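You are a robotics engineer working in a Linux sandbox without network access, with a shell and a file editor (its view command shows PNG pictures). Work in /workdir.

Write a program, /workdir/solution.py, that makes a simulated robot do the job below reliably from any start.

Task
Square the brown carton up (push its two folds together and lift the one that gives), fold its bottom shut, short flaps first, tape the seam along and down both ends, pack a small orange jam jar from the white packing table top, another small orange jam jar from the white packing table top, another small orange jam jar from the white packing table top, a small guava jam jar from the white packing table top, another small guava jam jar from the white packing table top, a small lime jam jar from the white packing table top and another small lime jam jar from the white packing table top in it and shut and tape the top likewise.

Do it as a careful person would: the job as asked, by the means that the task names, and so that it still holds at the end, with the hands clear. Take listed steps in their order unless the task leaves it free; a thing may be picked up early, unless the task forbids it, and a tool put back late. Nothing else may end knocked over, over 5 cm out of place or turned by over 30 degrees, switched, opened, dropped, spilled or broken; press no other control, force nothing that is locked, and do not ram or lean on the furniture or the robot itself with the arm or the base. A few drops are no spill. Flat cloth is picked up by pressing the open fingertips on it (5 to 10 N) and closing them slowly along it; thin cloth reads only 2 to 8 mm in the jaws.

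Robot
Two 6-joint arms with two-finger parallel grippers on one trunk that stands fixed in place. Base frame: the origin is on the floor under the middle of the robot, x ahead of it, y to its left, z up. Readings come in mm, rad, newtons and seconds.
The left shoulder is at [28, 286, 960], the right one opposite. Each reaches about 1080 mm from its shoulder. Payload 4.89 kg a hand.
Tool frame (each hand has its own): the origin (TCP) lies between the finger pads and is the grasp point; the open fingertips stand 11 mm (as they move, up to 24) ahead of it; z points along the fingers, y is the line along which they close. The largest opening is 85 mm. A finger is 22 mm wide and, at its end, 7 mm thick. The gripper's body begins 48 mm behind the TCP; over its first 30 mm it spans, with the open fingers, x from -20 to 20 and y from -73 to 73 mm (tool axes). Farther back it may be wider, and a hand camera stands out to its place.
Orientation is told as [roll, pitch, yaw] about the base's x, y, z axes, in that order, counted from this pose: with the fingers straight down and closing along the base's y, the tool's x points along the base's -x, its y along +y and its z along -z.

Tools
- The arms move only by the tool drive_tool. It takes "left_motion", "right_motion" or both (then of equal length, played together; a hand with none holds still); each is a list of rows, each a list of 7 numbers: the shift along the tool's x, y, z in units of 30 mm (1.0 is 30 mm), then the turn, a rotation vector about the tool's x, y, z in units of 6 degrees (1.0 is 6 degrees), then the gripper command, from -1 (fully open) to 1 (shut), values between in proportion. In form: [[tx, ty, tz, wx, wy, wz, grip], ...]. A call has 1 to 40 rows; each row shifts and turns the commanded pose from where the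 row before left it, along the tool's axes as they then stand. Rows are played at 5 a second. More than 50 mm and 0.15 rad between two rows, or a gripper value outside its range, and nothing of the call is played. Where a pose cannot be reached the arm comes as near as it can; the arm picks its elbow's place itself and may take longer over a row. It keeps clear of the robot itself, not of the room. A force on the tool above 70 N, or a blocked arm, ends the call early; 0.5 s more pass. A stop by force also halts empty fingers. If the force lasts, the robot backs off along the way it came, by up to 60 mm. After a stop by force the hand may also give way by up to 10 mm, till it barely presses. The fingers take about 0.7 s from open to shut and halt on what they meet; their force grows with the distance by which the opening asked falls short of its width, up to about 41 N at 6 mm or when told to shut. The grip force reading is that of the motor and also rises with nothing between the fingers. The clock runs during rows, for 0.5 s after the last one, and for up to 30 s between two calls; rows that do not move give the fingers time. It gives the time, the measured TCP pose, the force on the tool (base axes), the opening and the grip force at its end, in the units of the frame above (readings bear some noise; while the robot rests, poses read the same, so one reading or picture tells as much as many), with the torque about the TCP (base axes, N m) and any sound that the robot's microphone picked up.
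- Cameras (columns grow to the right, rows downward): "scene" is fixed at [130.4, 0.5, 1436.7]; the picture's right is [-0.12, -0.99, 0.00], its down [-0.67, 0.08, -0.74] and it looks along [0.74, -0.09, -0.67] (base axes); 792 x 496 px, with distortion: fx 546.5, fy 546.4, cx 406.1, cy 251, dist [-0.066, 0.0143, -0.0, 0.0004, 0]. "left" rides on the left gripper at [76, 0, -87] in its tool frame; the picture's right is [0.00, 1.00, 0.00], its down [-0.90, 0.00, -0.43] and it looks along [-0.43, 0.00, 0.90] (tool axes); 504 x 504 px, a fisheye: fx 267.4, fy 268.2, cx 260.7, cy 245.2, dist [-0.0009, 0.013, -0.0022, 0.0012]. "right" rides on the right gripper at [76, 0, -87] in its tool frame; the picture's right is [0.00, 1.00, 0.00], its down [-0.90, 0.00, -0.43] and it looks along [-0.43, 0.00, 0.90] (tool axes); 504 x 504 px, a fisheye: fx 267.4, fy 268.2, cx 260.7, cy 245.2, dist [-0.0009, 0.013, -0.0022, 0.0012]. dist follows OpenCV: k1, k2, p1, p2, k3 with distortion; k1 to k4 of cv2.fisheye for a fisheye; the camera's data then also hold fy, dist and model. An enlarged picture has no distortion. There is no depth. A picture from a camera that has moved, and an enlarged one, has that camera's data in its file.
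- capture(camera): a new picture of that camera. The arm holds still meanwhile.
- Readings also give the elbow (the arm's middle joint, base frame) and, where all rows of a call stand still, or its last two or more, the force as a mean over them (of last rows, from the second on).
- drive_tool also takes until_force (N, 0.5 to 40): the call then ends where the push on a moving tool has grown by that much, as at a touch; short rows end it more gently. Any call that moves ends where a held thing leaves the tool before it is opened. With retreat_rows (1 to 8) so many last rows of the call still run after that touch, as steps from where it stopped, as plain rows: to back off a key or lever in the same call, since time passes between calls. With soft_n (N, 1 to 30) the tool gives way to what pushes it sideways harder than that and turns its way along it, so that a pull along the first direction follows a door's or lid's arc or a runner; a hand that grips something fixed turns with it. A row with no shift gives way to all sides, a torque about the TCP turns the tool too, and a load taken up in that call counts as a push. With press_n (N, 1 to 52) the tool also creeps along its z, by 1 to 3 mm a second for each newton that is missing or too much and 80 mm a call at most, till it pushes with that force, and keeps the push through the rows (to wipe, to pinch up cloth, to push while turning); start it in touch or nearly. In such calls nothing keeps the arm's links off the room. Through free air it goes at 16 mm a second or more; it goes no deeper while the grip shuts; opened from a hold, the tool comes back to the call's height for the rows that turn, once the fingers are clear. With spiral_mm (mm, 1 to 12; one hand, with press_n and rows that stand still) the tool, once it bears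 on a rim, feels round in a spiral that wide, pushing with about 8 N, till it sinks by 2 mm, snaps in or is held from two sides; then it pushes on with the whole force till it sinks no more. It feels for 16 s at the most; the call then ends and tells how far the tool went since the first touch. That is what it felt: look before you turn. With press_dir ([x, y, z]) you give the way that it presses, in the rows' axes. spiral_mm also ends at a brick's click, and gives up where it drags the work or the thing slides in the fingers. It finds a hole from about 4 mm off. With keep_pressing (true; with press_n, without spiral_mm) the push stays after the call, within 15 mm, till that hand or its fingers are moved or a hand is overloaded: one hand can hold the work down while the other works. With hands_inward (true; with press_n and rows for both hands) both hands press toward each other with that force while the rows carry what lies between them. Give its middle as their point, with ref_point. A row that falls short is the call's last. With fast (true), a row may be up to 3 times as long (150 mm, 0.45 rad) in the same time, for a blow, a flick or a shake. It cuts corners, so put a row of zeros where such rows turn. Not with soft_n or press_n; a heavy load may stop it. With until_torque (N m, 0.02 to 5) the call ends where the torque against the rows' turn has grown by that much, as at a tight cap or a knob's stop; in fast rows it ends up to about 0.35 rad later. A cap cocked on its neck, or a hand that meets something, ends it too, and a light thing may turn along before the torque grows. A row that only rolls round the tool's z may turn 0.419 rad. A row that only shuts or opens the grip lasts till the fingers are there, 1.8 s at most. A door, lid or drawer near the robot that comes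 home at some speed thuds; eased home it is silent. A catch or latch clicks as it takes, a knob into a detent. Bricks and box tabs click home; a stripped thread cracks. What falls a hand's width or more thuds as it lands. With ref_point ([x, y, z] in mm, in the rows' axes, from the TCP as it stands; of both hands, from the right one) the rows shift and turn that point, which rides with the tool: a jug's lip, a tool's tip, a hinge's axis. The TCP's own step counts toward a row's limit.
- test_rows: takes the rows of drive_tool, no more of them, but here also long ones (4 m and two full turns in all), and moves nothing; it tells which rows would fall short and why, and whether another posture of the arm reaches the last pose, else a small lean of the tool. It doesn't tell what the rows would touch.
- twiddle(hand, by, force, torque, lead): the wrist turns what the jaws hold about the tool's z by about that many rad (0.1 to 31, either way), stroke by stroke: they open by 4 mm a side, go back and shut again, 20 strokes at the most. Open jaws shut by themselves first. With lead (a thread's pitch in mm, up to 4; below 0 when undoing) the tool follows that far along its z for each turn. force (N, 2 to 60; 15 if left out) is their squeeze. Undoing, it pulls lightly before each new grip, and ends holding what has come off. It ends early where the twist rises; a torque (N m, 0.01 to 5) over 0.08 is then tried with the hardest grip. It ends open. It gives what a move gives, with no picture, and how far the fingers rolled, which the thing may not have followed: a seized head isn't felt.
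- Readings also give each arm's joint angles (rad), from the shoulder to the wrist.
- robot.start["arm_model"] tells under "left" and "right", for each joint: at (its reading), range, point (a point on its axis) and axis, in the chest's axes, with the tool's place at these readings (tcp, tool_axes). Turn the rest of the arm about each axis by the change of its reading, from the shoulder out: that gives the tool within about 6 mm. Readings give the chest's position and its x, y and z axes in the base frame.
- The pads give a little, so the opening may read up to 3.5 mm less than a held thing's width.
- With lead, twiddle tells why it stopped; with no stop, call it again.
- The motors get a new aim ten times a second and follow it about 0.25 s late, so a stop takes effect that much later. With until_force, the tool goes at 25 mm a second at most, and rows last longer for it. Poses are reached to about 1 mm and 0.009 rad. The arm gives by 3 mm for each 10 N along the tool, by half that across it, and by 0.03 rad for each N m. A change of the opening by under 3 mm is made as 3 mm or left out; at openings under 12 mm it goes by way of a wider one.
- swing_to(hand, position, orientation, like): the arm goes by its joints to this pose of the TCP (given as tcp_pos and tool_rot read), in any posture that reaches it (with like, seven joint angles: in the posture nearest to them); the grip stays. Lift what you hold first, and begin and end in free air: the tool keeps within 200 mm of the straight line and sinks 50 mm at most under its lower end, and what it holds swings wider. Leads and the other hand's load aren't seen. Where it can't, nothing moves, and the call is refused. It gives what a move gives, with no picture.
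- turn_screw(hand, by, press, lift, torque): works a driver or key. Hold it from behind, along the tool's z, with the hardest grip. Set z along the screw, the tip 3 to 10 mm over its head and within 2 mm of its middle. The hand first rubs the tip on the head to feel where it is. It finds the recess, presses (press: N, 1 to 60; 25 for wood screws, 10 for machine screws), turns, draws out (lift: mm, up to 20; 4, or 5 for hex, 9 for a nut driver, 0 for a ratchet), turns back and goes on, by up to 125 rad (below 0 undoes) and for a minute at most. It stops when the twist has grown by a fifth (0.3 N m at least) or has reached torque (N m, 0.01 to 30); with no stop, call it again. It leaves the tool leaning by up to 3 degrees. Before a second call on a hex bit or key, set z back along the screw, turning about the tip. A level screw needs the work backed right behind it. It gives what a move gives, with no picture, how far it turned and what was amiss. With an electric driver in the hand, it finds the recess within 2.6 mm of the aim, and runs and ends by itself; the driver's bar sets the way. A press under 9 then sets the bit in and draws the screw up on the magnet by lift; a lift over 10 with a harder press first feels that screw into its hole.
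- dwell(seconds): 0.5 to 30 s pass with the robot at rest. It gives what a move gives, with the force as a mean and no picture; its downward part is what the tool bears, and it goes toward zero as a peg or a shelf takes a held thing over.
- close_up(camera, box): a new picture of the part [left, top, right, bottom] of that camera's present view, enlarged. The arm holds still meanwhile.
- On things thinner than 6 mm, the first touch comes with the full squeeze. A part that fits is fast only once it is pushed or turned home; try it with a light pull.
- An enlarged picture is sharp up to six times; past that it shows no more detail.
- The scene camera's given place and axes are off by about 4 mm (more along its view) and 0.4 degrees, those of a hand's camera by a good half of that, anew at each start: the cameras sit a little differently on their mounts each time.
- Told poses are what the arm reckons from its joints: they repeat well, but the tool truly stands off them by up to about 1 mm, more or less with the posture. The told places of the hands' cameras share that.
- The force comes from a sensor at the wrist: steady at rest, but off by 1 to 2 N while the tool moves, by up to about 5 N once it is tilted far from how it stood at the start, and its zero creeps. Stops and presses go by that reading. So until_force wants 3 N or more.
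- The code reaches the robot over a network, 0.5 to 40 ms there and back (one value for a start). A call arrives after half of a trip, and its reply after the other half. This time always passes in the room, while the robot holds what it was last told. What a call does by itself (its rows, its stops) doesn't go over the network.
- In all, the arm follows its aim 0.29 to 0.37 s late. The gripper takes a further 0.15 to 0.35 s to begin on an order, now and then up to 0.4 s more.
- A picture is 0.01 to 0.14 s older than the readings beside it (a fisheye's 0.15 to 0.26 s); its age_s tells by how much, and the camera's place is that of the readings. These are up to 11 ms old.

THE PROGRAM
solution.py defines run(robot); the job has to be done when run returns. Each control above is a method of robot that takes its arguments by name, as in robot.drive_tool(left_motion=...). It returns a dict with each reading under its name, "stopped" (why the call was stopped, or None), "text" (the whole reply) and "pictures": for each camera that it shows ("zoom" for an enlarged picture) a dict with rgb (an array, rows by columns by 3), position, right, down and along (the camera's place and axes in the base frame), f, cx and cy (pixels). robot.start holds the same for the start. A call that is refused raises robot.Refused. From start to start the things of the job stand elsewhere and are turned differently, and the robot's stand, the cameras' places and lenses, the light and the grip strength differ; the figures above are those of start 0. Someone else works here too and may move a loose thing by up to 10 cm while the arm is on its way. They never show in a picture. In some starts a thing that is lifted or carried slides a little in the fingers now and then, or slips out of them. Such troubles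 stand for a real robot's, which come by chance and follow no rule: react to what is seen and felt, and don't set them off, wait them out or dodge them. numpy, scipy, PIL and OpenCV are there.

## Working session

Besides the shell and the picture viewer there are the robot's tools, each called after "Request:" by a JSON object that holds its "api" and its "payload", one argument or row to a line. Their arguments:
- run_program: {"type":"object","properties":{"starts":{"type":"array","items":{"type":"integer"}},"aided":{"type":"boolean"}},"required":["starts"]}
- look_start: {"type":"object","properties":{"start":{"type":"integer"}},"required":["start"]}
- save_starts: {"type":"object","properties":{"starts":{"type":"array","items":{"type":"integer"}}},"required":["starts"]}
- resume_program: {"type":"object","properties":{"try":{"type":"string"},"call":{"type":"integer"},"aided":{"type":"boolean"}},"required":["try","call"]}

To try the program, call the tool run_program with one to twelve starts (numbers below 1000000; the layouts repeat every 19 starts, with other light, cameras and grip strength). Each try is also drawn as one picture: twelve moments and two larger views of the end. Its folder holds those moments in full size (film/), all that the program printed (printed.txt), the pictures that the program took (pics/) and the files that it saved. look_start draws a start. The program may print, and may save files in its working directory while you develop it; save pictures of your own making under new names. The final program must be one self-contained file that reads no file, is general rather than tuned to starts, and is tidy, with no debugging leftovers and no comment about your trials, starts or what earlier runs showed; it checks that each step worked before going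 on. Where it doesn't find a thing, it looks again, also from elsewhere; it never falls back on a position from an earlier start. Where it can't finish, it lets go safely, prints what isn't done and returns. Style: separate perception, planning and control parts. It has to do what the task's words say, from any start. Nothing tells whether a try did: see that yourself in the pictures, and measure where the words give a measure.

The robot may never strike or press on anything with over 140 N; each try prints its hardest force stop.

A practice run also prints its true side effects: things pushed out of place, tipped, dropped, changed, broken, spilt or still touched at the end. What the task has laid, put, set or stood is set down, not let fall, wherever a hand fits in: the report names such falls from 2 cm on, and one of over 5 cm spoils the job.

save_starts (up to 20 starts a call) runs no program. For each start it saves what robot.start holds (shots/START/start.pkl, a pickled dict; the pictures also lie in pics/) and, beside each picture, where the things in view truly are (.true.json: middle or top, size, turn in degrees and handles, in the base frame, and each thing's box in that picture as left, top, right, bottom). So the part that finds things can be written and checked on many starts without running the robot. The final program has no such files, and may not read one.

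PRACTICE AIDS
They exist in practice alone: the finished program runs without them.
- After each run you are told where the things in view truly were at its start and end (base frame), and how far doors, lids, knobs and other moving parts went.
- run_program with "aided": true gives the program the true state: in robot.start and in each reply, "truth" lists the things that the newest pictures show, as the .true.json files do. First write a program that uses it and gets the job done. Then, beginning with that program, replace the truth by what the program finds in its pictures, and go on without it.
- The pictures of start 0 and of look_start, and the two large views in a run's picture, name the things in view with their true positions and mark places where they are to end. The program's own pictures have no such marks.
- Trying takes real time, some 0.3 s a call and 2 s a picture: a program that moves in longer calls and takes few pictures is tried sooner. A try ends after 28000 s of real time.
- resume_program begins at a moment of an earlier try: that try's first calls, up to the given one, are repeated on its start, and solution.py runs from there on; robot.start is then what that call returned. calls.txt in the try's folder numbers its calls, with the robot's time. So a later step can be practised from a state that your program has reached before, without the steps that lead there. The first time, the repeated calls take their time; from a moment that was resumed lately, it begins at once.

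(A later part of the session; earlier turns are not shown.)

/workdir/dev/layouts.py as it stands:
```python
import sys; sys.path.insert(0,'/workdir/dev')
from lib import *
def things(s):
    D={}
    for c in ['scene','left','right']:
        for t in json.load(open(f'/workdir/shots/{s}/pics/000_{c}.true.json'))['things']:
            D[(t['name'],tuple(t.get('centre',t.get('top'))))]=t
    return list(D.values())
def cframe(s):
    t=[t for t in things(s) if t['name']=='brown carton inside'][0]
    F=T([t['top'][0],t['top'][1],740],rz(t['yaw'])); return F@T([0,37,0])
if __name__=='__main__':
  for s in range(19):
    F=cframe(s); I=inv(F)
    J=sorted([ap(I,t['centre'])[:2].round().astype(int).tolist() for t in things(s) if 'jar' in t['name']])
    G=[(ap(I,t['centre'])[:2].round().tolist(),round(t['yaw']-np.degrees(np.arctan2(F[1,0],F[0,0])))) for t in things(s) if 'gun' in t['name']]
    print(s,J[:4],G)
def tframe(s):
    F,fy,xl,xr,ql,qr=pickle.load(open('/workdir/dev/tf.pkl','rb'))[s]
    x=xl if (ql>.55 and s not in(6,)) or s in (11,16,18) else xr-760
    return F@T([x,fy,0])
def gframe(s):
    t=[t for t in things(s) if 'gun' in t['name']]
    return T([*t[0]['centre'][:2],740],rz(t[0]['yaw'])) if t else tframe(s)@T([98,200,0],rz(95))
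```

```bash
cd /workdir && cat src/p3_things.py src/p4_plans.py
```

```text
# ----------------------------------------------------------------------------
# The shapes of the things
# ----------------------------------------------------------------------------

LONG, WIDE, CARD = 210.0, 140.0, 3.5
FLAP_END = 114.0                      # from the middle of the walls to the edge of a straight flap
HINGE = 39.0                          # from the middle of the walls to a short flap's hinge
LID = HINGE + 5.75                    # from the middle of the walls to the outside of the shut long flaps
FLAPS = {'near': (0, 106.75, 0, 72.0), 'far': (180, 106.75, 0, 72.0),       # heading, distance, height, length
         'right': (90, 71.75, 4, 71.0), 'left': (-90, 71.75, 4, 71.0)}
JAR_RADIUS, JAR_HEIGHT = 21.5, 52.0
JAR_ORDER = ['orange'] * 3 + ['guava'] * 2 + ['lime'] * 2
JAR_SLOTS = [(69, 41, 0), (69, -41, 0), (41, 0, 0), (-3, 31, 90), (-3, -31, 90),     # x, y, the jaws' closing line
             (-60, 31, 90), (-60, -31, 90)]
TABLE_SIZE = (760.0, 600.0)

GUN_GRIPS = [pose((-45, -15, 33), ry(-tilt) @ DOWN @ rz(180)) for tilt in (20, 35)]
GUN_ROLLER, ROLLER_RADIUS = vec(143.5, -47.6, 29), 12.0
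GUN_PARTS = [((-140, -15, 29), (-30, -15, 29), 18), ((36, 11, 29), (36, 11, 29), 55), ((90, -30, 29), (135, -45, 29), 26)]


def hinge(top, flap):
    """A flap's hinge frame (x inward, z up); top lies between the upper short hinges, x along the seam."""
    angle, distance, height, _ = FLAPS[flap]
    return top @ pose((0, 0, height), rz(angle)) @ shift(-distance)


def table_solids():
    return [Solid(np.eye(4), (-20, -10, -80), (TABLE_SIZE[0] + 20, TABLE_SIZE[1], 0))]


def surroundings():
    """Space past the table's back and its far corner, where furniture may stand."""
    return [Solid(np.eye(4), (TABLE_SIZE[0] + 15, 110, -700), (2000, 2000, 170)),
            Solid(np.eye(4), (TABLE_SIZE[0] + 55, 150, -700), (2000, 2000, 255)),
            Solid(np.eye(4), (-1000, TABLE_SIZE[1] - 20, -700), (2000, 2000, 275))]


def leaflet_solids(foot):
    """The standing leaflet; foot lies in the middle of its front edge."""
    return [Solid(foot, (-215, -3, 0), (215, 200, 268), [(vec(0, -265, 110), vec(0, -3, 0))])]


def gun_solids(gun):
    return [Solid(gun, (-155, -28, 0), (-15, -2, 48)), Solid(gun, (-16, -42, 0), (90, 64, 58)),
            Solid(gun, (90, -64, 0), (155, -10, 58))]


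def jar_solids(places):
    return [Solid(shift(*p[:2]), (-20, -20, 0), (20, 20, JAR_HEIGHT)) for p in places]


def carton_solids(top, opened=0.0, shut=False):
    """An upright carton whose upper flaps are shut, or lean outward by opened."""
    out, up = (0, 8) if shut else (72 * sin(opened), 6 + 72 * cos(max(opened - 15, 0)))
    return [Solid(top, (-110 - out, -75, -160), (110 + out, 75, up)), Solid(top, (-110, -75 - out, 0), (110, 75 + out, up))]


def carried(frame, parts):
    """Capsules given in a thing's frame, as seen from the tool that holds it at frame."""
    return [(apply(inv(frame), a), apply(inv(frame), b), r) for a, b, r in parts]


# ----------------------------------------------------------------------------
# Planning: the motions of each step, each in several variants
# ----------------------------------------------------------------------------

def raised(poses, height):
    return {h: shift(z=height) @ M for h, M in poses.items()}


def together(waypoints):
    return {h: [w[h] for w in waypoints] for h in waypoints[0]}


def slide_plans(flat, goal):
    """Both hands press on the flat carton and slide it; flat lies under its lower long wall."""
    for spins in itertools.product((0, 180), repeat=2):
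        def at(frame, z):
            return {h: frame @ pose((x, 0, z + top + tip_length(60)), DOWN @ rz(s))
                    for h, x, top, s in zip(HANDS, (-50, 170), (9, 12), spins)}
        plan = Plan(dict.fromkeys(HANDS, 60), ('table', 'carton')).add('start', at(flat, 90))
        plan.add('lower', at(flat, 8)).add('press', at(flat, -3), speed=25, rest=1)
        plan.add('slide', at(goal, -3), speed=60, spin=15)
        yield plan.add('leave', at(goal, 70))


SQUARE_SHIFT, OVERBEND = 90.0, 141.0


def fold_tips(flat, corner, slope, push, spins):
    """Fingertip edges on both folds, with the carton's corner at this angle and its lower wall at this slope."""
    along, normal = vec(cos(corner - slope), 0, sin(corner - slope)), vec(-sin(corner - slope), 0, cos(corner - slope))
    foot = vec(LONG / 2 + np.interp(corner, [25, 80], [0, SQUARE_SHIFT]), 0, CARD + np.interp(slope, [0, 10], [0, 3]))
    lean = np.interp(corner, [35, 95], [0, 30])
    left = foot + LONG * vec(-cos(slope), 0, sin(slope)) + CARD * normal + lean / 3 * along
    left[2] = max(left[2] - np.interp(corner, [35, 60], [5.5, 0]), 1.5 + 2 * FINGER * sin(lean))
    right = foot + WIDE * along - CARD * normal
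    right[2] = max(1.5, right[2] - np.interp(corner, [15, 60], [6, 16]))
    right[0] += 16 * np.tan(np.radians(max(corner - slope - 90, 0))) - push
    return {'left': flat @ pose(left, ry(-lean)) @ pose((-FINGER, 0, tip_length(30)), DOWN @ rz(spins[0])),
            'right': flat @ pose(right) @ pose((FINGER, 0, tip_length(30)), DOWN @ rz(spins[1]))}


def square_plan(flat, spins, slack=0.0):
    """Push the folds together, lift the right one, and bend on past square so that the carton stays open."""
    def at(corner, slope=0):
        push = np.interp(corner, [2, 8, 16, 30, 50], [slack + 25, slack + 22, slack + 8, slack, 0])
        return fold_tips(flat, corner, slope, push, spins)

    def moved(poses, left, right):
        return {h: pose(flat[:3, :3] @ d) @ poses[h] for h, d in zip(HANDS, (left, right))}

    on = fold_tips(flat, 2, 0, 0, spins)
    beside = moved(on, (-8, 0, 0), (8, 0, 0))
    slopes = np.linspace(0, OVERBEND - 95, 8)
    plan = Plan(dict.fromkeys(HANDS, 30), ('table', 'carton'), spins=spins).add('start', raised(beside, 80))
    plan.add('lower', raised(beside, 12)).add('beside', beside, speed=40).add('beside', {'left': on['left']}, speed=25)
    plan.add('touch', {'right': fold_tips(flat, 2, 0, 18, spins)['right']}, speed=12, until_force=6)
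    plan.add('push', {'right': at(2)['right']}, speed=25)
    plan.add('lift', together([at(c) for c in (5, 8, 12, 16)]), speed=60, rest=2)
    plan.add('open', together([at(c) for c in range(20, 96, 5)]), speed=60, rest=1)
    plan.add('bend', together([at(95 + s, s) for s in slopes[1:]]), speed=60, rest=8)
    plan.add('back', together([at(95 + s, s) for s in slopes[-2::-1]]), speed=60)
    clear = moved(at(95), (-20, 0, 10), (40, 0, 0))
    plan.add('leave', clear, speed=40)
    return plan.add('leave', moved(clear, (-25, 0, 60), (0, 0, 50)))


def square_plans(flat):
    return (square_plan(flat, (0, s)) for s in (0, 180))


def stand_plans(lying, top):
    """The left hand pinches the left bottom flap and stands the carton on its top flaps.

    lying is the carton's middle, x along its long walls and y toward its top flaps."""
    standing = top @ pose((0, 0, -HINGE), rx(-90))
    way = [blend(lying, standing, s) for s in np.linspace(0, 1, 10)]
    for M in way:
        M[2, 3] = np.abs(M[2, :3]) @ (LONG / 2 + CARD, FLAP_END, WIDE / 2 + CARD) + 10
    for pitch, side in itertools.product((55, 40), (1, -1)):
        grip = aim_tool((-FLAPS['near'][1], -92, -15), (0, sin(pitch), -cos(pitch)), (0, -side, 0))
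        plan = Plan({'left': 50}, ('carton',), grip=grip, way=way).add('start', {'left': lying @ grip @ shift(z=-90)})
        plan.add('reach', {'left': lying @ grip}, speed=80)
        plan.add('turn', {'left': [M @ grip for M in way]}, speed=100, spin=35)
        plan.add('set', {'left': standing @ grip}, speed=20)
        yield plan.add('leave', {'left': standing @ grip @ shift(z=-80)})


def flap_tip(frame, angle, radius, lean, clear=0.0, side=0.0, gap=0.0, spin=0, pad=False):
    """Tool pose that holds a flap at this angle from outside; frame is its hinge and the hand leans outward.

    The push comes from the edge of the fingertips or, with pad, from the pad of the outer finger."""
    half = 3.5 if pad else FINGER
    along, normal = vec(sin(angle), 0, cos(angle)), vec(-cos(angle), 0, sin(angle))
    across, finger = vec(cos(lean), 0, sin(lean)), vec(-sin(lean), 0, cos(lean))
    if angle + lean >= 0:
        tip = radius * along + (CARD / 2 + clear + half * abs(normal @ across)) * normal
    else:
        tip = 72 * along - (72 - radius) * finger - (CARD / 2 + clear + half) * across
    tip = tip + (0, side, 0) + (gap / 2 + half) * pad * across
    return frame @ pose(tip, ry(-lean)) @ pose((0, 0, tip_length(gap)), DOWN @ rz(spin))


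def sweep(opened, last):
    """The angles that a flap passes from where it stands."""
    first = -opened - 12 if opened else 0
    return np.linspace(first, last, int((last - first) / 10) + 2)


def short_flap_plans(top, opened):
    """Both hands fold the short flaps; the right one, wide open, then holds them both down."""
    for right_lean, (turned, left_lean), (mine, other, side), spin in itertools.product(
            (25, 5), ((0, 15), (180, 15), (0, 0), (180, 0)), (('near', 'far', -20), ('far', 'near', 20)), (-90, 90)):
        def right(angle, lean=None, clear=0):
            lean = np.interp(angle, [10, 60], [right_lean, 25]) if lean is None else lean
            radius = np.interp(angle, [50, 90], [55, 60.5])
            return flap_tip(hinge(top, mine), angle, radius, lean, clear, side, 85, spin, pad=True)

        def left(angle, clear=0):
            radius, lean = np.interp(angle, [40, 90], [53, 47]), np.interp(angle, [0, 90], [left_lean, 40])
            return flap_tip(hinge(top, other), angle, radius, lean, clear, spin=turned)

        angles = sweep(opened, 100)
        clear = 8 if opened else 22
        outside = {'left': left(angles[0], clear), 'right': right(angles[0], clear=clear)}
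        plan = Plan({'left': 0, 'right': 85}, ('carton',))
        plan.add('start', {h: M @ shift(z=-65) for h, M in outside.items()}).add('lower', outside, speed=100)
        plan.add('fold', {'left': [left(a) for a in angles], 'right': [right(a) for a in angles]}, speed=50, rest=1)
        plan.add('bridge', {'right': [right(97, a) for a in (15, 7, 0)] + [shift(z=-8) @ right(97, 0)]}, speed=50, rest=1)
        yield plan.add('leave', {'left': [left(70), left(70) @ shift(z=-70)]}, speed=120)


def long_flap_plan(hand, top, opened, radii, leans, **tool):
    angles = sweep(opened, 90)

    def at(angle, clear=0):
        radius = np.interp(angle, [-20, 0, 30, 90], [55 if opened else radii[0], *radii])
        return flap_tip(hinge(top, hand), angle, radius, np.interp(angle, [0, 90], leans), clear, **tool)

    outside = at(angles[0], 8 if opened else 22)
    plan = Plan({hand: tool.get('gap', 0)}, ('carton',), spin=tool['spin']).add('start', {hand: outside @ shift(z=-65)})
    plan.add('lower', {hand: outside}, speed=100)
    return plan.add('fold', {hand: [at(a) for a in angles]}, speed=40, rest=1), at(90)


def left_flap_plans(top, opened):
    """The left hand folds the left long flap, from its middle, and stays on it until it is relieved."""
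    for leans, spin in itertools.product(((20, 45), (5, 35)), (0, 180)):
        plan, shut = long_flap_plan('left', top, opened, (67, 59, 42), leans, spin=spin)
        plan.add('press', {'left': shift(z=-8) @ shut}, speed=30, rest=1)
        yield plan.add('leave', {'left': [shift(z=10) @ shut, shift(z=20) @ shut @ shift(z=-70)]}, speed=100)


def two_tips(top, first, second, lean, spin):
    """Tool pose with the fingertips' lower corners at two points, leaning to the right of their line."""
    first, second = vec(*first), vec(*second)
    along = unit(second - first)
    aside = unit(np.cross(along, UP))
    up = np.cross(aside, along)
    z, x = -(cos(lean) * up + sin(lean) * aside), cos(lean) * aside - sin(lean) * up
    gap = np.linalg.norm(second - first) - 7
    return top @ aim_tool((first + second) / 2 - FINGER * x - tip_length(gap) * z, z, x) @ turn(rz(spin))


def right_flap_plans(top, opened):
    """The right hand folds the right long flap and holds both long flaps, with a fingertip on each.

    Once the tape has joined them, it goes aside to the right flap's edge, out of the gun's way."""
    surface = LID - HINGE
    for (leans, aside), spin in itertools.product((((15, 45), 50), ((5, 25), 30), ((-8, 10), 20)), (0, 180)):
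        def across(first, second, y=14):
            return {'right': two_tips(top, (25, y, surface + first), (75, -14, surface + second), 45, spin)}

        def edge(z):
            return {'right': two_tips(top, (-28, -56, surface + z), (28, -56, surface + z), aside, spin)}

        plan, shut = long_flap_plan('right', top, opened, (67, 62, 57), leans, side=-50, gap=50, spin=spin)
        plan.add('hold', together([across(7, 0, -12), across(7, 0), across(-5, -5)]), speed=40, spin=20, rest=2)
        plan.add('aside', across(6, 6), speed=30).add('aside', together([across(25, 25), edge(20)]))
        plan.add('aside', edge(-5), speed=30, rest=1)
        yield plan.add('leave', {'right': [edge(12)['right'], edge(20)['right'] @ shift(z=-70)]}, speed=80)


def seam_point(s):
    """The roller's middle and the carton's normal, s mm along the seam from the near wall's upper edge."""
    edge, rim = vec(-LONG / 2 - CARD, -CARD / 2), vec(-LONG / 2, LID - HINGE)
    marks = np.cumsum([ROLLER_RADIUS * np.radians(25), np.linalg.norm(rim - edge), ROLLER_RADIUS * np.radians(65)])
    angle = np.interp(s, [0, *marks], [0, 25, 25, 90])
    normal = vec(-cos(angle), sin(angle))
    point = edge + (rim - edge) * np.interp(s, marks[:2], [0, 1]) + (max(s - marks[2], 0), min(s, 0))
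    return point + ROLLER_RADIUS * normal, normal


SEAM_TOP = 27.1                       # where the flat part of the seam begins


def gun_pose(top, grip, centre, tilt, normal=(0, 0), push=0.0):
    """Tool pose that pushes the roller at centre (x, z) against normal; the gun's nose leads by tilt."""
    soft, normal = vec(cos(tilt + 10), sin(tilt + 10)), vec(*normal)
    x, z = vec(*centre) - push * (0.3 * normal + 1.6 * soft * (soft @ normal))
    R = ry(-tilt) @ np.c_[[0, 0, -1], [-1, 0, 0], [0, 1, 0]]
    return top @ pose(vec(x, 0, z) - R @ GUN_ROLLER, R) @ grip


def tape_plan(top, grip):
    """The left hand rolls the tape up the near wall, along the seam and down the far wall, and cuts it."""
    def along(s, push=None):
        centre, normal = seam_point(s)
        push = np.interp(s, [10, 28], [4, 6]) if push is None else push
        return gun_pose(top, grip, centre, np.interp(s, [-25, 10, 40, 150, 240], [0, -25, -35, -35, -42]), normal, push)

    def wall(z, push, tilt=-48):
        return gun_pose(top, grip, (LONG / 2 + CARD + ROLLER_RADIUS, z), tilt, (1, 0), push)

    plan = Plan({'left': 22}, ('carton',), {'left': carried(grip, GUN_PARTS)})
    plan.add('start', {'left': pose(top[:3, :3] @ (-35, 0, 25)) @ along(-38, -6)}).add('near', {'left': along(-38, -6)})
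    plan.add('on', {'left': along(-38)}, speed=20, rest=2)
    plan.add('up', {'left': [along(s) for s in (-28, -20, -14, -8, -4, 0, 2.5, 5, 7.5, 10, 12.5, 15, 17.5, 20, 22.5, 25,
                                                28, 32, 38, 45)]}, speed=35, spin=15, rest=1)
    plan.add('along', {'left': [along(s) for s in np.linspace(60, SEAM_TOP + LONG, 8)]}, speed=45, spin=15, rest=1)
    plan.add('over', {'left': [gun_pose(top, grip, c, -42) for c in ((123, 24), (132, 12))] + [wall(-8, -5, -44)]}, speed=40)
    plan.add('down', {'left': wall(-8, 4)}, speed=20, rest=1).add('down', {'left': wall(-52, 4)}, speed=22, rest=1)
    for tilt in (-44, -40, -36, -32):
        plan.add(f'cut {tilt}', {'left': wall(-52, 4, tilt)}, speed=40, spin=15, rest=1)
    away = pose(top[:3, :3] @ (22, 0, 0)) @ wall(-52, 4, -38)
    return plan.add('leave', {'left': away}, speed=30).add('leave', {'left': shift(z=90) @ away}, speed=100)


def gun_plan(gun, grip):
    """Straight down onto the gun's handle, and up with it; the same way puts it back."""
    at = gun @ grip
    plan = Plan({'left': 55}, ('gun',)).add('start', {'left': at @ shift(z=-90)})
    return plan.add('reach', {'left': at}, speed=100).add('lift', {'left': shift(z=110) @ at}, speed=100)


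def carry_plans(hand, start, goal, heights, pitch):
    """One hand's part in carrying the carton by its long walls, between the fingertips of both hands.

    start and goal lie on the table under it, heights are those of its middle before and after, and pitch is
    its turn about the line between the hands."""
    normal = vec(0, 1 if hand == 'left' else -1, 0)
    for (lean, spin), middle_angle in itertools.product(((50, 0), (35, 180), (65, 0), (50, 180), (65, 180), (80, 0)),
                                                        (0, -15, 15, -30, 30, -45, 45)):
        def at(s, push, clear=0):
            height = heights[0] * cos(pitch * s) + heights[1] * abs(sin(pitch * s)) + clear
            out = ry(middle_angle + pitch * (s - 0.5)) @ UP
            z, x = -(sin(lean) * normal + cos(lean) * out), sin(lean) * out - cos(lean) * normal
            tool = aim_tool((WIDE / 2 + CARD - push) * normal - FINGER * x - tip_length(50) * z, z, x) @ turn(rz(spin))
            return {hand: blend(start, goal, s) @ shift(z=height) @ tool}

        plan = Plan({hand: 50}, ('carton',)).add('start', at(0, -45, 50))
        plan.add('reach', at(0, -14), speed=120).add('squeeze', at(0, 2), speed=20, rest=2)
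        plan.add('carry', together([at(s, 2, 12) for s in np.linspace(0, 1, 10)]), speed=80, spin=25)
        plan.add('set', at(1, 2), speed=20, rest=1).add('leave', at(1, -20), speed=40)
        yield plan.add('leave', at(1, -45, 50))


SPREAD = 100.0


def spread_plans(top, pair):
    """Both hands bend two facing flaps outward, so that the hand has room inside the carton."""
    for flaps, leans, spins in itertools.product((pair, pair[::-1]), ((20, 20), (5, 25), (25, 5)),
                                                 itertools.product((0, 180), repeat=2)):
        def at(angle, clear=0):
            tips = {}
            for h, flap, lean, spin in zip(HANDS, flaps, leans, spins):
                along, normal = vec(-sin(angle), 0, cos(angle)), vec(cos(angle), 0, sin(angle))
                corner = 42 * along + (CARD / 2 + clear) * normal
                tips[h] = hinge(top, flap) @ pose(corner, ry(-lean)) @ pose((FINGER, 0, tip_length(0)), DOWN @ rz(spin))
            return tips

        plan = Plan(dict.fromkeys(HANDS, 0), ('carton',)).add('start', raised(at(0, 22), 55)).add('lower', at(0, 22), speed=80)
        plan.add('bend', together([at(a) for a in np.linspace(0, SPREAD, 10)]), speed=50, rest=8)
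        yield plan.add('leave', together([at(70), at(45), raised(at(35), 55)]), speed=80)


JAR_GRIP = JAR_HEIGHT + 2             # height of the grasp point over a jar's foot


def pick_plans(hand, place, leans):
    """Take a standing jar by its lid and shoulder; the hand leans about its closing line."""
    for lean, angle in itertools.product(leans, range(0, 360, 15)):
        depth = np.interp(abs(lean), [0, 40], [0, 16])
        grip = pose((0, 0, JAR_GRIP - depth), rz(angle) @ ry(lean) @ DOWN)
        at = shift(*place[:2]) @ grip
        plan = Plan({hand: 64}, ('jar',), grip=grip, lean=lean).add('start', {hand: at @ shift(z=-70)})
        yield plan.add('reach', {hand: at}, speed=80).add('lift', {hand: shift(z=75) @ at}, speed=100)


def jar_parts(grip):
    return carried(grip, [((0, 0, 21), (0, 0, 31), 24)])


def put_plans(hand, foot, grip, angles, height, touch):
    """Lower a held jar from this height until its foot is at foot; angles are turns about its own axis."""
    for angle in angles:
        at = foot @ turn(rz(angle)) @ grip
        plan = Plan({hand: 49}, touch, {hand: jar_parts(grip)}).add('start', {hand: shift(z=height) @ at})
        plan.add('set', {hand: [shift(z=5) @ at, shift(z=-5) @ at]}, speed=25, until_force=5)
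        yield plan.add('leave', {hand: [at @ shift(z=-30), shift(z=height - 30) @ at @ shift(z=-30)]}, speed=100)


def pack_plans(hand, top, slot):
    """Lower an upright jar into its place in the open carton."""
    x, y, angle = slot
    floor = -2 * HINGE + CARD / 2 - CARD * (abs(x) < LONG / 2 - 70)
    grip = pose((0, 0, JAR_GRIP), DOWN)
    inward = -np.sign(y if angle == 0 else x) or 1
    first = -90 * inward if angle == 0 else 90 + 90 * inward
    return put_plans(hand, top @ shift(x, y, floor), grip, (first, first + 180), 165, ('carton', 'table'))
```

```bash
cd /workdir && cat src/p6_control.py src/p7_job.py dev/final.py dev/devkit.py solution.py; cat lg mz
```

```text
# ----------------------------------------------------------------------------
# Control: rows for the two arms
# ----------------------------------------------------------------------------

class Stopped(Trouble):
    """A motion ended before its last row."""


class Hands:
    """Drives both arms; poses are given in the work frame."""

    RATE, LONGEST, WIDEST, MOST_ROWS = 5.0, 48.0, 0.145, 40

    def __init__(self, robot):
        self.robot, self.reply, self.frame = robot, robot.start, np.eye(4)
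        self.command = {h: self.measured(h) for h in HANDS}
        self.opening = dict.fromkeys(HANDS, 85.0)
        self.sounds = []

    def measured(self, hand):
        turned = Rotation.from_euler('xyz', self.reply[hand + '_tool_rot']).as_matrix()
        return pose(self.reply[hand + '_tcp_pos'], turned @ DOWN)

    def pose(self, hand):
        return inv(self.frame) @ self.measured(hand)

    def aim(self, hand):
        return inv(self.frame) @ self.command[hand]

    def force(self, hand):
        return self.frame[:3, :3].T @ self.reply[hand + '_contact_force']

    def gap(self, hand):
        return self.reply[hand + '_finger_gap']

    def chest(self):
        return inv(self.frame) @ pose(self.reply['chest position'], np.transpose(self.reply['chest axes']))

    def call(self, control, **arguments):
        reply = getattr(self.robot, control)(**arguments)
        if 'left_tcp_pos' in reply:
            self.reply = reply
        self.sounds += [line for line in reply['text'].splitlines() if line.startswith('heard')]
        return reply

    def settle(self, hands):
        """In free air a hand stands where it was sent; if not, the account of its aim is set right."""
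        for h in hands:
            if np.linalg.norm((self.measured(h) - self.command[h]) * (100, 100, 100, 1)) > 2.5:
                self.command[h] = self.measured(h)

    def grip(self, gaps, rows=1):
        self.opening.update(gaps)
        self.call('drive_tool', **{h + '_motion': [self.row(h, np.eye(4))] * rows for h in gaps})

    def row(self, hand, step):
        grip = float(np.clip(1 - 2 * self.opening[hand] / 85, -1, 1))
        return [*map(float, step[:3, 3] / 30), *map(float, np.degrees(rotvec(step[:3, :3])) / 6), grip]

    def length(self, a, b, speed, spin):
        """How many rows the step from pose a to pose b takes."""
        return max(np.linalg.norm(a[:3, 3] - b[:3, 3]) / min(speed / self.RATE, self.LONGEST),
                   np.linalg.norm(rotvec(a[:3, :3].T @ b[:3, :3])) / min(np.radians(spin) / self.RATE, self.WIDEST))

    def move(self, paths, speed=150.0, spin=40.0, rest=0, **options):
        """Go through the waypoints, all hands in step; tells whether a touch that was asked for ended it."""
        paths = {h: np.reshape(p, (-1, 4, 4)) for h, p in paths.items()}
        rows = {h: [self.aim(h)] for h in paths}
        for i in range(max(map(len, paths.values()))):
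            steps = {h: (rows[h][-1], p[min(i, len(p) - 1)]) for h, p in paths.items()}
            count = max(1, int(np.ceil(max(self.length(a, b, speed, spin) for a, b in steps.values()) - 1e-6)))
            for h, (a, b) in steps.items():
                rows[h] += [blend(a, b, (j + 1) / count) for j in range(count)]
        return self.drive({h: r + [r[-1]] * rest for h, r in rows.items()}, **options)

    def follow(self, paths, speed=240.0, spin=42.0):
        """Run along finely sampled paths in as few rows as the pace allows."""
        count = len(next(iter(paths.values())))
        at = np.cumsum([0] + [1e-6 + max(self.length(p[i], p[i + 1], speed, spin) for p in paths.values())
                              for i in range(count - 1)])
        marks = np.interp(np.linspace(0, at[-1], int(at[-1] / 0.97) + 2)[1:], at, np.arange(count))
        index = np.minimum(marks.astype(int), count - 2)
        self.move({h: [blend(p[i], p[i + 1], m - i) for i, m in zip(index, marks)] for h, p in paths.items()}, speed, spin)

    def drive(self, poses, **options):
        count = len(next(iter(poses.values()))) - 1
        for first in range(0, count, self.MOST_ROWS):
            last = min(first + self.MOST_ROWS, count)
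            rows = {h + '_motion': [self.row(h, inv(p[i]) @ p[i + 1]) for i in range(first, last)] for h, p in poses.items()}
            reply = self.call('drive_tool', **rows, **options)
            if reply['stopped'] or 'out of reach' in reply['text']:
                self.command = {h: self.measured(h) for h in HANDS}
                if 'until_force' in options and 'as was asked' in (reply['stopped'] or ''):
                    for h, p in poses.items():
                        self.command[h] = self.frame @ self.nearest(p[first:last + 1], self.pose(h))
                    return True
                raise Stopped(reply['stopped'] or 'a pose was out of reach')
            self.command.update({h: self.frame @ p[last] for h, p in poses.items()})
        return False

    @staticmethod
    def nearest(poses, reached):
        """The pose on a path that lies nearest to the one reached."""
        line = [blend(a, b, s) for a, b in zip(poses, poses[1:]) for s in np.linspace(0, 1, 11)]
        return min(line, key=lambda M: np.linalg.norm((M - reached) * (60, 60, 60, 1)))

    def play(self, plan, *names):
        """Play a plan's strokes of these names, or all after its start."""
        touched = False
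        for name, paths, pace in plan.strokes[1:]:
            if name in names or not names:
                touched = self.move(paths, **pace)
        return touched


# ----------------------------------------------------------------------------
# Control: moving through free air
# ----------------------------------------------------------------------------

class Mover:
    """Chooses among a step's variants and brings the hands to their start."""

    LEAST = -8.0

    def __init__(self, hands, room):
        self.hands, self.room, self.held = hands, room, {}

    def joints(self, hand, at=None):
        return self.room.arms[hand].joints([self.hands.aim(hand) if at is None else at])[0][0]

    def others(self):
        return {h: (self.joints(h), self.hands.gap(h)) for h in HANDS}

    def choose(self, plans, what, busy=False):
        """The best variant; a hand that has no part in it makes way, unless it is busy."""
        plans = list(plans)
        plan, margin = self.room.best(plans, others=self.others())
        if margin < self.room.AMPLE and not busy and len(plan.gaps) == 1:
            alone, free = self.room.best(plans)
            if free > margin + 1:
                self.make_way(OTHER[next(iter(alone.gaps))], alone)
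                plan, margin = self.room.best(plans, others=self.others())
        if margin < self.LEAST:
            raise Trouble(f'there is no room to {what}')
        return plan

    def make_way(self, hand, plan=None):
        """Park a hand high up on its own side, clear of a plan of the other one."""
        arm = self.room.arms[hand]
        stands = [vec(a, 0.0, 1.7, 1.7, 1.57, self.joints(hand)[5] / 2) for a in (0.2, -0.1, -0.4, -0.7)]
        if plan is not None:
            stands.sort(key=lambda q: -min(self.room.margin(plan, others={hand: (q, 85)}), 40))
        self.travel({hand: arm.chain(np.array(stands))[0][0]})

    def travel(self, poses, gaps=None):
        """Go to these poses through free air, and set the openings on the way."""
        gaps = gaps or {}
        widest = {h: max(self.hands.gap(h), gaps.get(h, 0)) for h in HANDS}
        start, goal = {h: self.joints(h) for h in poses}, {h: self.joints(h, M) for h, M in poses.items()}
        path = self.room.route(start, goal, widest, self.held, self.others())
        if path is None:
            raise Trouble('there is no free way for the arms')
        self.hands.opening.update(gaps)
        self.hands.follow({h: [*self.room.arms[h].chain(q[:-1])[0], poses[h]] for h, q in path.items()})
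        self.hands.settle(poses)

    def begin(self, plan):
        self.travel(plan.start, {h: gap for h, gap in plan.gaps.items() if h not in self.held})
        return plan
import glob
for _f in sorted(glob.glob('/workdir/src/p*.py'))+['/workdir/dev/devkit.py']: exec(compile(open(_f).read(),_f,'exec'))
"""dev helpers on top of the final parts (exec'd after them)"""
import sys,os,pickle,glob,json,builtins
sys.path.insert(0,'/workdir/dev')
import layouts as LY, lib as LIB
np.set_printoptions(precision=1,suppress=True,linewidth=200)
log=LIB.print
def truth_room(s):
    F=LY.tframe(s); I=inv(F); room=Room(I@shift(0,0,960)); T=LY.things(s)
    L=[t for t in T if t['name']=='carton leaflet']
    c=apply(I,L[0]['centre']) if L else vec(430,450,0)
    jars={}
    for t in T:
        if 'jar' in t['name']: jars[tuple(t['centre'])]=(t['name'].split()[1],apply(I,t['centre'])*(1,1,0))
    jars=list(jars.values()); gun=I@LY.gframe(s); flat=I@LY.cframe(s)
    room.solids=dict(table=table_solids(),around=surroundings(),leaflet=leaflet_solids(shift(c[0],c[1]-96)),gun=gun_solids(gun),jars=jar_solids([p for _,p in jars]))
    return F,room,gun,flat,jars
def why(room,plan,place=None,others=None):
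    """which check binds"""
    out={}; J={}
    for h,P in plan.frames.items():
        q,b=room.arms[h].joints(P if place is None else place@P); J[h]=q; out[h[0]+' reach']=-b.max()-5
        e,r=room.arms[h].capsules(q,plan.gaps[h],plan.held.get(h,())); A=room.arms[h]
        out[h[0]+' self']=A.own_margin(q,e,r).min()
        lim=np.minimum(q-A.LIMITS[:,0],A.LIMITS[:,1]-q).min(0); out[h[0]+f' lim{lim.argmin()+1}']=250*(lim.min()-.04)-.01; out[h[0]+' q5']=250*(q[:,4].min()-.25)-.01
        if np.abs(np.diff(q,axis=0)).max(initial=0)>2: out[h[0]+' jump']=-500
        S=room.solids
        for n in S:
            room.solids={n:S[n]}; out[h[0]+' '+n]=room.margins({h:q},plan.gaps,plan.held,plan.touch).min()+.01
        room.solids=S
    if len(J)==2:
        S=room.solids; room.solids={}; out['pair']=room.margins(J,plan.gaps,plan.held).min()+.02; room.solids=S
    k=min(out,key=out.get); return f'{k} {out[k]:.0f}'
class Dev(Hands):
    def __init__(s,robot,n=0):
        Hands.__init__(s,robot); s.n=n; s.truth=robot.start.get('truth'); s.tag=''; s.hist={}; s.mem={}
    def call(s,c,**k):
        r=Hands.call(s,c,**k); s.n+=1
        if 'truth' in r: s.truth=r['truth']
        return r
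    def say(s):
        r=s.reply
        log(f"[{s.n}] t={r['time']:.0f} {s.tag}",*[f"{h[0].upper()} p{s.pose(h)[:3,3]} f{s.force(h)} g{s.gap(h):.1f}" for h in HANDS],*[LIB.short(l) for l in r['text'].split('\n') if not l.startswith(('time','chest','left_','right_','left joints','right joints'))]); s.tag=''
        s.hist[s.n]=(dict(s.command),dict(s.opening),s.frame,dict(s.mem)); pickle.dump(s.hist,open('state2.pkl','wb'))
    def drive(s,*a,**k):
        try: return Hands.drive(s,*a,**k)
        finally: s.say()
    def grip(s,*a,**k): Hands.grip(s,*a,**k); s.tag='grip'; s.say()
    def play(s,plan,*names):
        t=False
        for name,paths,pace in plan.strokes[1:]:
            if name in names or not names: s.tag=name; t=s.move(paths,**pace)
        return t
    def resume(s,run,n):
        H=pickle.load(open(glob.glob(f'/workdir/runs/{run:03d}_*')[0]+'/state2.pkl','rb')); s.hist={k:v for k,v in H.items() if k<=n}
        c,o,s.frame,m=s.hist[max(s.hist)]; s.command,s.opening,s.mem=dict(c),dict(o),dict(m); s.n=n
    def zoom(s,start,p,rad):
        c=pickle.load(open(f'/workdir/shots/{start}/start.pkl','rb'))['pictures']['scene']; pb=apply(s.frame,p); uv=LIB.project(c,pb); k=rad*c['f']/np.linalg.norm(pb-c['position']); kx=k*1.6
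        s.call('close_up',camera='scene',box=[int(max(0,uv[0]-kx)),int(max(0,uv[1]-k)),int(min(792,uv[0]+kx)),int(min(496,uv[1]+k))]); s.angles()
    F=property(lambda s:s.frame); body=LIB.Rig.body; angles=LIB.Rig.angles; show=LIB.Rig.show
    def thing(s,name): return [t for t in s.truth if t['name']==name]
    def place(s):
        t=s.thing('brown carton')[0]; c=apply(inv(s.frame),t['centre']); return c,t['yaw']-heading(s.frame),t['tilt']
    def end(s): s.call('close_up',camera='left',box=[240,470,270,500])
import sys; sys.path.insert(0,'/workdir/dev')
from final import *
def run(robot):
    F,room,gun,flat,jars=truth_room(12)
    g=Dev(robot); g.resume(31,156); m=Mover(g,room)
    look=lambda:g.zoom(12,[330,130,80],170)
    def seen():
        c,yaw,_=g.place(); R=rz(wrap(yaw-110,180)+110); return pose(c*(1,1,0)+R@(0,71.75,0)+(0,0,83.75),R)
    try:
        top=pose((299.5,120.8,83.75),rz(110))
        room.solids['carton']=carton_solids(top)
        for pair in (('near','far'),('left','right')):
            plan=m.choose(spread_plans(top,pair),'spread'); log(why(room,plan)); m.begin(plan); g.play(plan,'lower')
            P=plan.strokes[2][1]
            for i in (0,4,7): g.move({h:p[i:{0:4,4:7,7:10}[i]] for h,p in P.items()},speed=50,rest=8*(i==7)); g.angles()
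            look(); g.play(plan,'leave'); look()
            top=seen(); log(top[:3,3],heading(top)); room.solids['carton']=carton_solids(top,45)
        if max(t['now'] for t in g.truth if 'top flap' in t['name'])>-35: raise Trouble('flaps')
        m.make_way('left')
        left=sorted(jars,key=lambda j:JAR_ORDER.index(j[0]))
        for slot in JAR_SLOTS[:5]:
            kind,p=left.pop(0); room.solids['jars']=jar_solids([q for _,q in left]); room.solids['jar']=jar_solids([p])
            plan=m.choose(pick_plans('right',p,(0,)),'pick'); log(kind,p,why(room,plan)); m.begin(plan); g.play(plan,'reach'); g.grip({'right':0}); g.play(plan,'lift')
            del room.solids['jar']; m.held['right']=jar_parts(plan.notes['grip'])
            plan=m.choose(pack_plans('right',top,slot),'pack'); log(why(room,plan)); m.begin(plan); g.play(plan,'set'); look()
            g.grip({'right':49}); del m.held['right']; g.play(plan,'leave')
        look(); g.show('jar')
    except Trouble as e: log('TROUBLE',e)
    g.end()
#!/bin/bash
d=$(ls -d /workdir/runs/* | tail -${2:-1} | head -1); echo $d; cut -c1-${W:-230} $d/log.txt | tail -${1:-60}
#!/bin/bash
# mz cols width [indices of zoom pictures of the last run, python slice]
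d=$(ls -d /workdir/runs/* | tail -1)
python3 - "$d" "$1" "$2" "${3:-:-1}" <<'P'
import sys,glob,subprocess
d,c,w,sl=sys.argv[1:]
F=sorted(f for f in glob.glob(d+'/pics/*.png') if not f.split('/')[-1].startswith('000'))
F=[F[i] for i in eval(sl)] if sl[0]=='[' else eval('F['+sl+']')
subprocess.run(['python3','/workdir/mont.py','/workdir/view/m.png',c,w]+F); print([f.split('/')[-1] for f in F])
P
```

```bash
cd /workdir && cat dev/lib.py | sed -n 1,194p; cat dev/layouts.py
```

```text
import numpy as np, json, pickle, os
from scipy.spatial.transform import Rotation as Rot
R0=np.diag([-1.,1.,-1.])
A=np.array
def rx(d): return Rot.from_euler('x',d,degrees=True).as_matrix()
def ry(d): return Rot.from_euler('y',d,degrees=True).as_matrix()
def rz(d): return Rot.from_euler('z',d,degrees=True).as_matrix()
def unit(v): v=A(v,float); return v/np.linalg.norm(v)
def T(p=(0,0,0),R=np.eye(3)):
    M=np.eye(4); M[:3,:3]=R; M[:3,3]=p; return M
def inv(M): return T(-M[:3,:3].T@M[:3,3],M[:3,:3].T)
def ap(M,p): return A(p,float)@M[:3,:3].T+M[:3,3]
def tool(p,z,y=None,x=None):
    z=unit(z)
    if y is not None: y=A(y,float); y=unit(y-z*(y@z)); x=np.cross(y,z)
    else: x=A(x,float); x=unit(x-z*(x@z)); y=np.cross(z,x)
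    return T(p,np.c_[x,y,z])
def down(p,yaw): return T(p,rz(yaw)@R0)
def rv(R): return Rot.from_matrix(R).as_rotvec()
def mr(v): return Rot.from_rotvec(v).as_matrix()
def lerp(a,b,s): return T(a[:3,3]*(1-s)+b[:3,3]*s, a[:3,:3]@mr(s*rv(a[:3,:3].T@b[:3,:3])))
def grip_of(gap): return float(np.clip(1-2*gap/85.,-1,1))
H=('left','right')
np.set_printoptions(precision=1,suppress=True,linewidth=200)
_log=[None]
def print(*a,**k):
    import builtins
    if os.path.exists('.link'):
        if _log[0] is None: _log[0]=open('log.txt','w')
        builtins.print(*a,file=_log[0],flush=True)
    else: builtins.print(*a,**k)
def short(t):
    t=t or ''
    t=t.replace("; the commanded pose now lies on the row's line, as far along as the tool got",'').replace('the force on the tool changed by as much as was asked','TOUCH').replace(' (1 is at the shoulder)','').replace('out of reach, approached as far as the arm can','OOR')
    return t[:170]
class Rig:
    def __init__(s,robot,grip=None):
        s.robot=robot; s.r=robot.start; s.n=0; s.F=np.eye(4); s.verbose=True
        s.g={h:(grip_of(s.r[h+'_finger_gap']) if s.r[h+'_finger_force']<3 else 1.) for h in H}
        if grip: s.g.update(grip)
        s.truth=s.r.get('truth'); s.cmd={h:s.base_pose(h) for h in H}; s.hist={}; s.mem={}
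    def keep(s):
        s.hist[s.n]=({h:s.cmd[h].copy() for h in H},dict(s.g),s.F.copy(),dict(s.mem))
        pickle.dump(s.hist,open('state.pkl','wb'))
    def resume(s,run,n):
        import glob
        s.hist={k:v for k,v in pickle.load(open(glob.glob(f'/workdir/runs/{run:03d}_*')[0]+'/state.pkl','rb')).items() if k<=n}
        s.cmd,s.g,s.F,s.mem=s.hist[max(s.hist)]; s.cmd=dict(s.cmd); s.g=dict(s.g); s.mem=dict(s.mem); s.n=n
    def aim(s,h): return inv(s.F)@s.cmd[h]
    def sync(s,h): s.cmd[h]=s.base_pose(h)
    def by(s,h,d): M=s.aim(h); M[:3,3]+=d; return M
    def call(s,name,**k):
        r=getattr(s.robot,name)(**k); s.n+=1
        if 'left_tcp_pos' in r: s.r=r
        if 'truth' in r: s.truth=r['truth']
        return r
    def base_pose(s,h): return T(s.r[h+'_tcp_pos'],Rot.from_euler('xyz',s.r[h+'_tool_rot']).as_matrix()@R0)
    def pose(s,h): return inv(s.F)@s.base_pose(h)
    def pos(s,h): return s.pose(h)[:3,3]
    def force(s,h): return s.F[:3,:3].T@A(s.r[h+'_contact_force'])
    def q(s,h): return A(s.r[h+'_joint angles'])
    def say(s,tag=''):
        print(f"[{s.n}] t={s.r['time']:.0f} {tag}",*[f"{h[0].upper()} p{s.pos(h)} f{s.force(h)} g{s.r[h+'_finger_gap']:.1f}/{s.r[h+'_finger_force']:.0f}" for h in H],*[short(l) for l in s.r['text'].split('\n') if not any(l.startswith(k) for k in ('time','chest','left_','right_','left joints','right joints'))],flush=True)
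    def go(s,left=None,right=None,v=150,w=40,gl=None,gr=None,tag='',hold=0,**kw):
        """left/right: pose or list of poses (equal count) in frame F; v mm/s, w deg/s"""
        P={}
        for h,x in (('left',left),('right',right)):
            if x is not None: P[h]=[s.aim(h)]+([x] if np.ndim(x)==2 else list(x))
        for h,g in (('left',gl),('right',gr)):
            if g is not None: s.g[h]=grip_of(g)
        n=max(len(p) for p in P.values())
        for h in P: P[h]+= [P[h][-1]]*(n-len(P[h]))
        seq={h:[P[h][0]] for h in P}
        for i in range(n-1):
            k=1
            for h in P:
                a,b=P[h][i:i+2]
                k=max(k,np.linalg.norm(a[:3,3]-b[:3,3])/min(v/5,48),np.linalg.norm(rv(a[:3,:3].T@b[:3,:3]))/min(np.radians(w)/5,.145))
            k=int(np.ceil(k-1e-6))
            for h in P: seq[h]+=[lerp(P[h][i],P[h][i+1],(j+1)/k) for j in range(k)]
        for h in P: seq[h]+=[seq[h][-1]]*hold
        N=len(seq[h])-1
        for i0 in range(0,N,40):
            a={}
            for h in P:
                rows=[]
                for i in range(i0,min(N,i0+40)):
                    D=inv(seq[h][i])@seq[h][i+1]
                    rows.append([*map(float,D[:3,3]/30),*map(float,np.degrees(rv(D[:3,:3]))/6),s.g[h]])
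                a[h+'_motion']=rows
            r=s.call('drive_tool',**a,**kw)
            for h in P:
                s.cmd[h]=s.F@seq[h][min(N,i0+40)]
                if r['stopped']:
                    m=s.pose(h); c=[lerp(seq[h][i],seq[h][i+1],f) for i in range(i0,min(N,i0+40)) for f in np.linspace(0,1,21)]
                    s.cmd[h]=s.F@min(c,key=lambda M:np.linalg.norm(M[:3,3]-m[:3,3])+60*np.linalg.norm(M[:3,:3]-m[:3,:3]))
                if 'press_n' in kw or 'soft_n' in kw: s.sync(h)
            if r['stopped']:
                for h in H:
                    if h not in P: s.sync(h)
            s.keep()
            if r['stopped']: break
        if s.verbose: s.say(tag)
        return r
    def grip(s,left=None,right=None,rows=1,tag='grip'):
        a={}
        for h,g in (('left',left),('right',right)):
            if g is not None: s.g[h]=grip_of(g); a[h+'_motion']=[[0,0,0,0,0,0,s.g[h]]]*rows
        r=s.call('drive_tool',**a); s.keep()
        if s.verbose: s.say(tag)
        return r
    def swing(s,h,M,like=None):
        B=s.F@M; k={} if like is None else {'like':[float(x) for x in like]}
        r=s.call('swing_to',hand=h,position=B[:3,3].tolist(),orientation=Rot.from_matrix(B[:3,:3]@R0).as_euler('xyz').tolist(),**k)
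        s.cmd[h]=B; s.keep()
        if s.verbose: s.say('swing')
        return r
    def shot(s,cam): return s.call('capture',camera=cam)['pictures'][cam]
    def camera(s,cam):
        if cam=='scene': return s.scene
        B=s.base_pose(cam); d=dict(s.hand_cam[cam]); R=B[:3,:3]
        d.update(position=ap(B,[76,0,-87]),right=R@A([0,1,0]),down=R@A([-.9035,0,-.4286]),along=R@A([-.4286,0,.9035])); return d
    def zoom(s,cam,p,rad):
        c=s.camera(cam); pb=ap(s.F,p); uv=project(c,pb); d=np.linalg.norm(pb-c['position']); k=rad*c['f']/d
        W,Hh=(792,496) if cam=='scene' else (504,504)
        kx=k*W/Hh
        box=[int(max(0,uv[0]-kx)),int(max(0,uv[1]-k)),int(min(W,uv[0]+kx)),int(min(Hh,uv[1]+k))]
        try: return s.call('close_up',camera=cam,box=box)['pictures']['zoom']
        except s.robot.Refused as e: print('refused zoom',box,e)
    def setup(s,start):
        d=pickle.load(open(f'/workdir/shots/{start}/start.pkl','rb'))
        s.scene=d['pictures']['scene']; s.hand_cam=d['pictures']; s.model=d['arm_model']
        s.t0=[t for c in ('scene','left','right') for t in json.load(open(f'/workdir/shots/{start}/pics/000_{c}.true.json'))['things']]
    def show(s,*keys):
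        for t in s.truth or []:
            if any(k in t['name'] for k in keys):
                o=t['name'].replace('brown carton','C')
                for k in ('centre','top','pivot'):
                    if k in t: o+=f" {k[0]}{ap(inv(s.F),t[k])}"
                if 'axis' in t: o+=f" ax{np.round(100*s.F[:3,:3].T@A(t['axis']))}"
                if 'yaw' in t: o+=f" yaw{t['yaw']-np.degrees(np.arctan2(s.F[1,0],s.F[0,0])):.0f}"
                for k in ('size','tilt','now','foot_top_z'):
                    if k in t: o+=f" {k}={t[k]}"
                for k in t:
                    if k not in ('name','centre','top','pivot','axis','yaw','size','tilt','now','foot_top_z','handles','moves','shut_open','box'): o+=f" {k}={t[k]}"
                print('     ',o)
    def end(s): s.call('close_up',camera='left',box=[240,470,270,500])
    def body(s,name='brown carton'):
        for t in s.truth:
            if t['name']==name: return f"c{ap(inv(s.F),t['centre'])} yaw{t['yaw']-np.degrees(np.arctan2(s.F[1,0],s.F[0,0])):.0f} tilt{t['tilt']}"
    def angles(s):
        print('      ',s.body(),' '.join(f"{''.join(w[0] for w in t['name'].split()[2:])}={t['now']:.1f}" for t in sorted(s.truth or [],key=lambda t:t['name'].split()[-2:]+t['name'].split()) if 'now' in t))
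def project(c,P):
    d=A(P,float)-A(c['position']); x,y,z=d@A(c['right']),d@A(c['down']),d@A(c['along'])
    m=c.get('model'); k=c.get('dist')
    if m=='fisheye':
        r=np.hypot(x,y)+1e-9; t=np.arctan2(r,z); td=t*(1+k[0]*t**2+k[1]*t**4+k[2]*t**6+k[3]*t**8); a,b=x/r*td,y/r*td
    else:
        a,b=x/z,y/z
        if m:
            r2=a*a+b*b; g=1+k[0]*r2+k[1]*r2**2+k[4]*r2**3
            a,b=a*g+2*k[2]*a*b+k[3]*(r2+2*a*a),b*g+k[2]*(r2+2*b*b)+2*k[3]*a*b
    return np.stack([c['cx']+c['f']*a,c['cy']+c.get('fy',c['f'])*b],-1)
def ray(c,uv):
    uv=A(uv,float); a=(uv[...,0]-c['cx'])/c['f']; b=(uv[...,1]-c['cy'])/c.get('fy',c['f']); m=c.get('model'); k=c.get('dist')
    if m=='fisheye':
        td=np.hypot(a,b)+1e-9; t=td.copy()
        for _ in range(8): t=td/(1+k[0]*t**2+k[1]*t**4+k[2]*t**6+k[3]*t**8)
        x,y,z=a/td*np.sin(t),b/td*np.sin(t),np.cos(t)
    else:
        x,y=a,b
        if m:
            for _ in range(8):
                r2=x*x+y*y; g=1+k[0]*r2+k[1]*r2**2+k[4]*r2**3
                x,y=(a-2*k[2]*x*y-k[3]*(r2+2*x*x))/g,(b-k[2]*(r2+2*y*y)-2*k[3]*x*y)/g
        z=np.ones_like(x)
    d=x[...,None]*A(c['right'])+y[...,None]*A(c['down'])+z[...,None]*A(c['along'])
    return d/np.linalg.norm(d,axis=-1,keepdims=True)
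def on_z(c,uv,z):
    d=ray(c,uv); p=A(c['position']); return p+d*((z-p[2])/d[...,2])[...,None]
def load(f):
    from PIL import Image
    c=json.load(open(f[:-4]+'.json')); c['rgb']=A(Image.open(f).convert('RGB')); return c
def look_from(cam_pos,target,up_hint):
    """tool pose whose camera stands at cam_pos and looks at target; up_hint = picture's up"""
    al=unit(A(target,float)-A(cam_pos,float)); dn=-A(up_hint,float); dn=unit(dn-al*(dn@al)); rt=np.cross(dn,al)
    C=np.c_[[0,1,0],[-.9035,0,-.4286],[-.4286,0,.9035]]
    R=np.c_[rt,dn,al]@C.T; R=Rot.from_matrix(R).as_matrix()
    return T(A(cam_pos,float)-R@A([76,0,-87]),R)
ROLLER=A([141.5,-50.5,29])
def gunpose(c,heading,theta):
    """gun frame with roller centre at c, travelling along heading (deg), nose theta deg ahead of straight down"""
    R=rz(heading)@ry(-theta)@np.c_[[0,0,-1],[-1,0,0],[0,1,0]]
    return T(A(c,float)-R@ROLLER,R)
import sys; sys.path.insert(0,'/workdir/dev')
from lib import *
def things(s):
    D={}
    for c in ['scene','left','right']:
        for t in json.load(open(f'/workdir/shots/{s}/pics/000_{c}.true.json'))['things']:
            D[(t['name'],tuple(t.get('centre',t.get('top'))))]=t
    return list(D.values())
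def cframe(s):
    t=[t for t in things(s) if t['name']=='brown carton inside'][0]
    F=T([t['top'][0],t['top'][1],740],rz(t['yaw'])); return F@T([0,37,0])
if __name__=='__main__':
  for s in range(19):
    F=cframe(s); I=inv(F)
    J=sorted([ap(I,t['centre'])[:2].round().astype(int).tolist() for t in things(s) if 'jar' in t['name']])
    G=[(ap(I,t['centre'])[:2].round().tolist(),round(t['yaw']-np.degrees(np.arctan2(F[1,0],F[0,0])))) for t in things(s) if 'gun' in t['name']]
    print(s,J[:4],G)
def tframe(s):
    F,fy,xl,xr,ql,qr=pickle.load(open('/workdir/dev/tf.pkl','rb'))[s]
    x=xl if (ql>.55 and s not in(6,)) or s in (11,16,18) else xr-760
    return F@T([x,fy,0])
def gframe(s):
    t=[t for t in things(s) if 'gun' in t['name']]
    return T([*t[0]['centre'][:2],740],rz(t[0]['yaw'])) if t else tframe(s)@T([98,200,0],rz(95))
```

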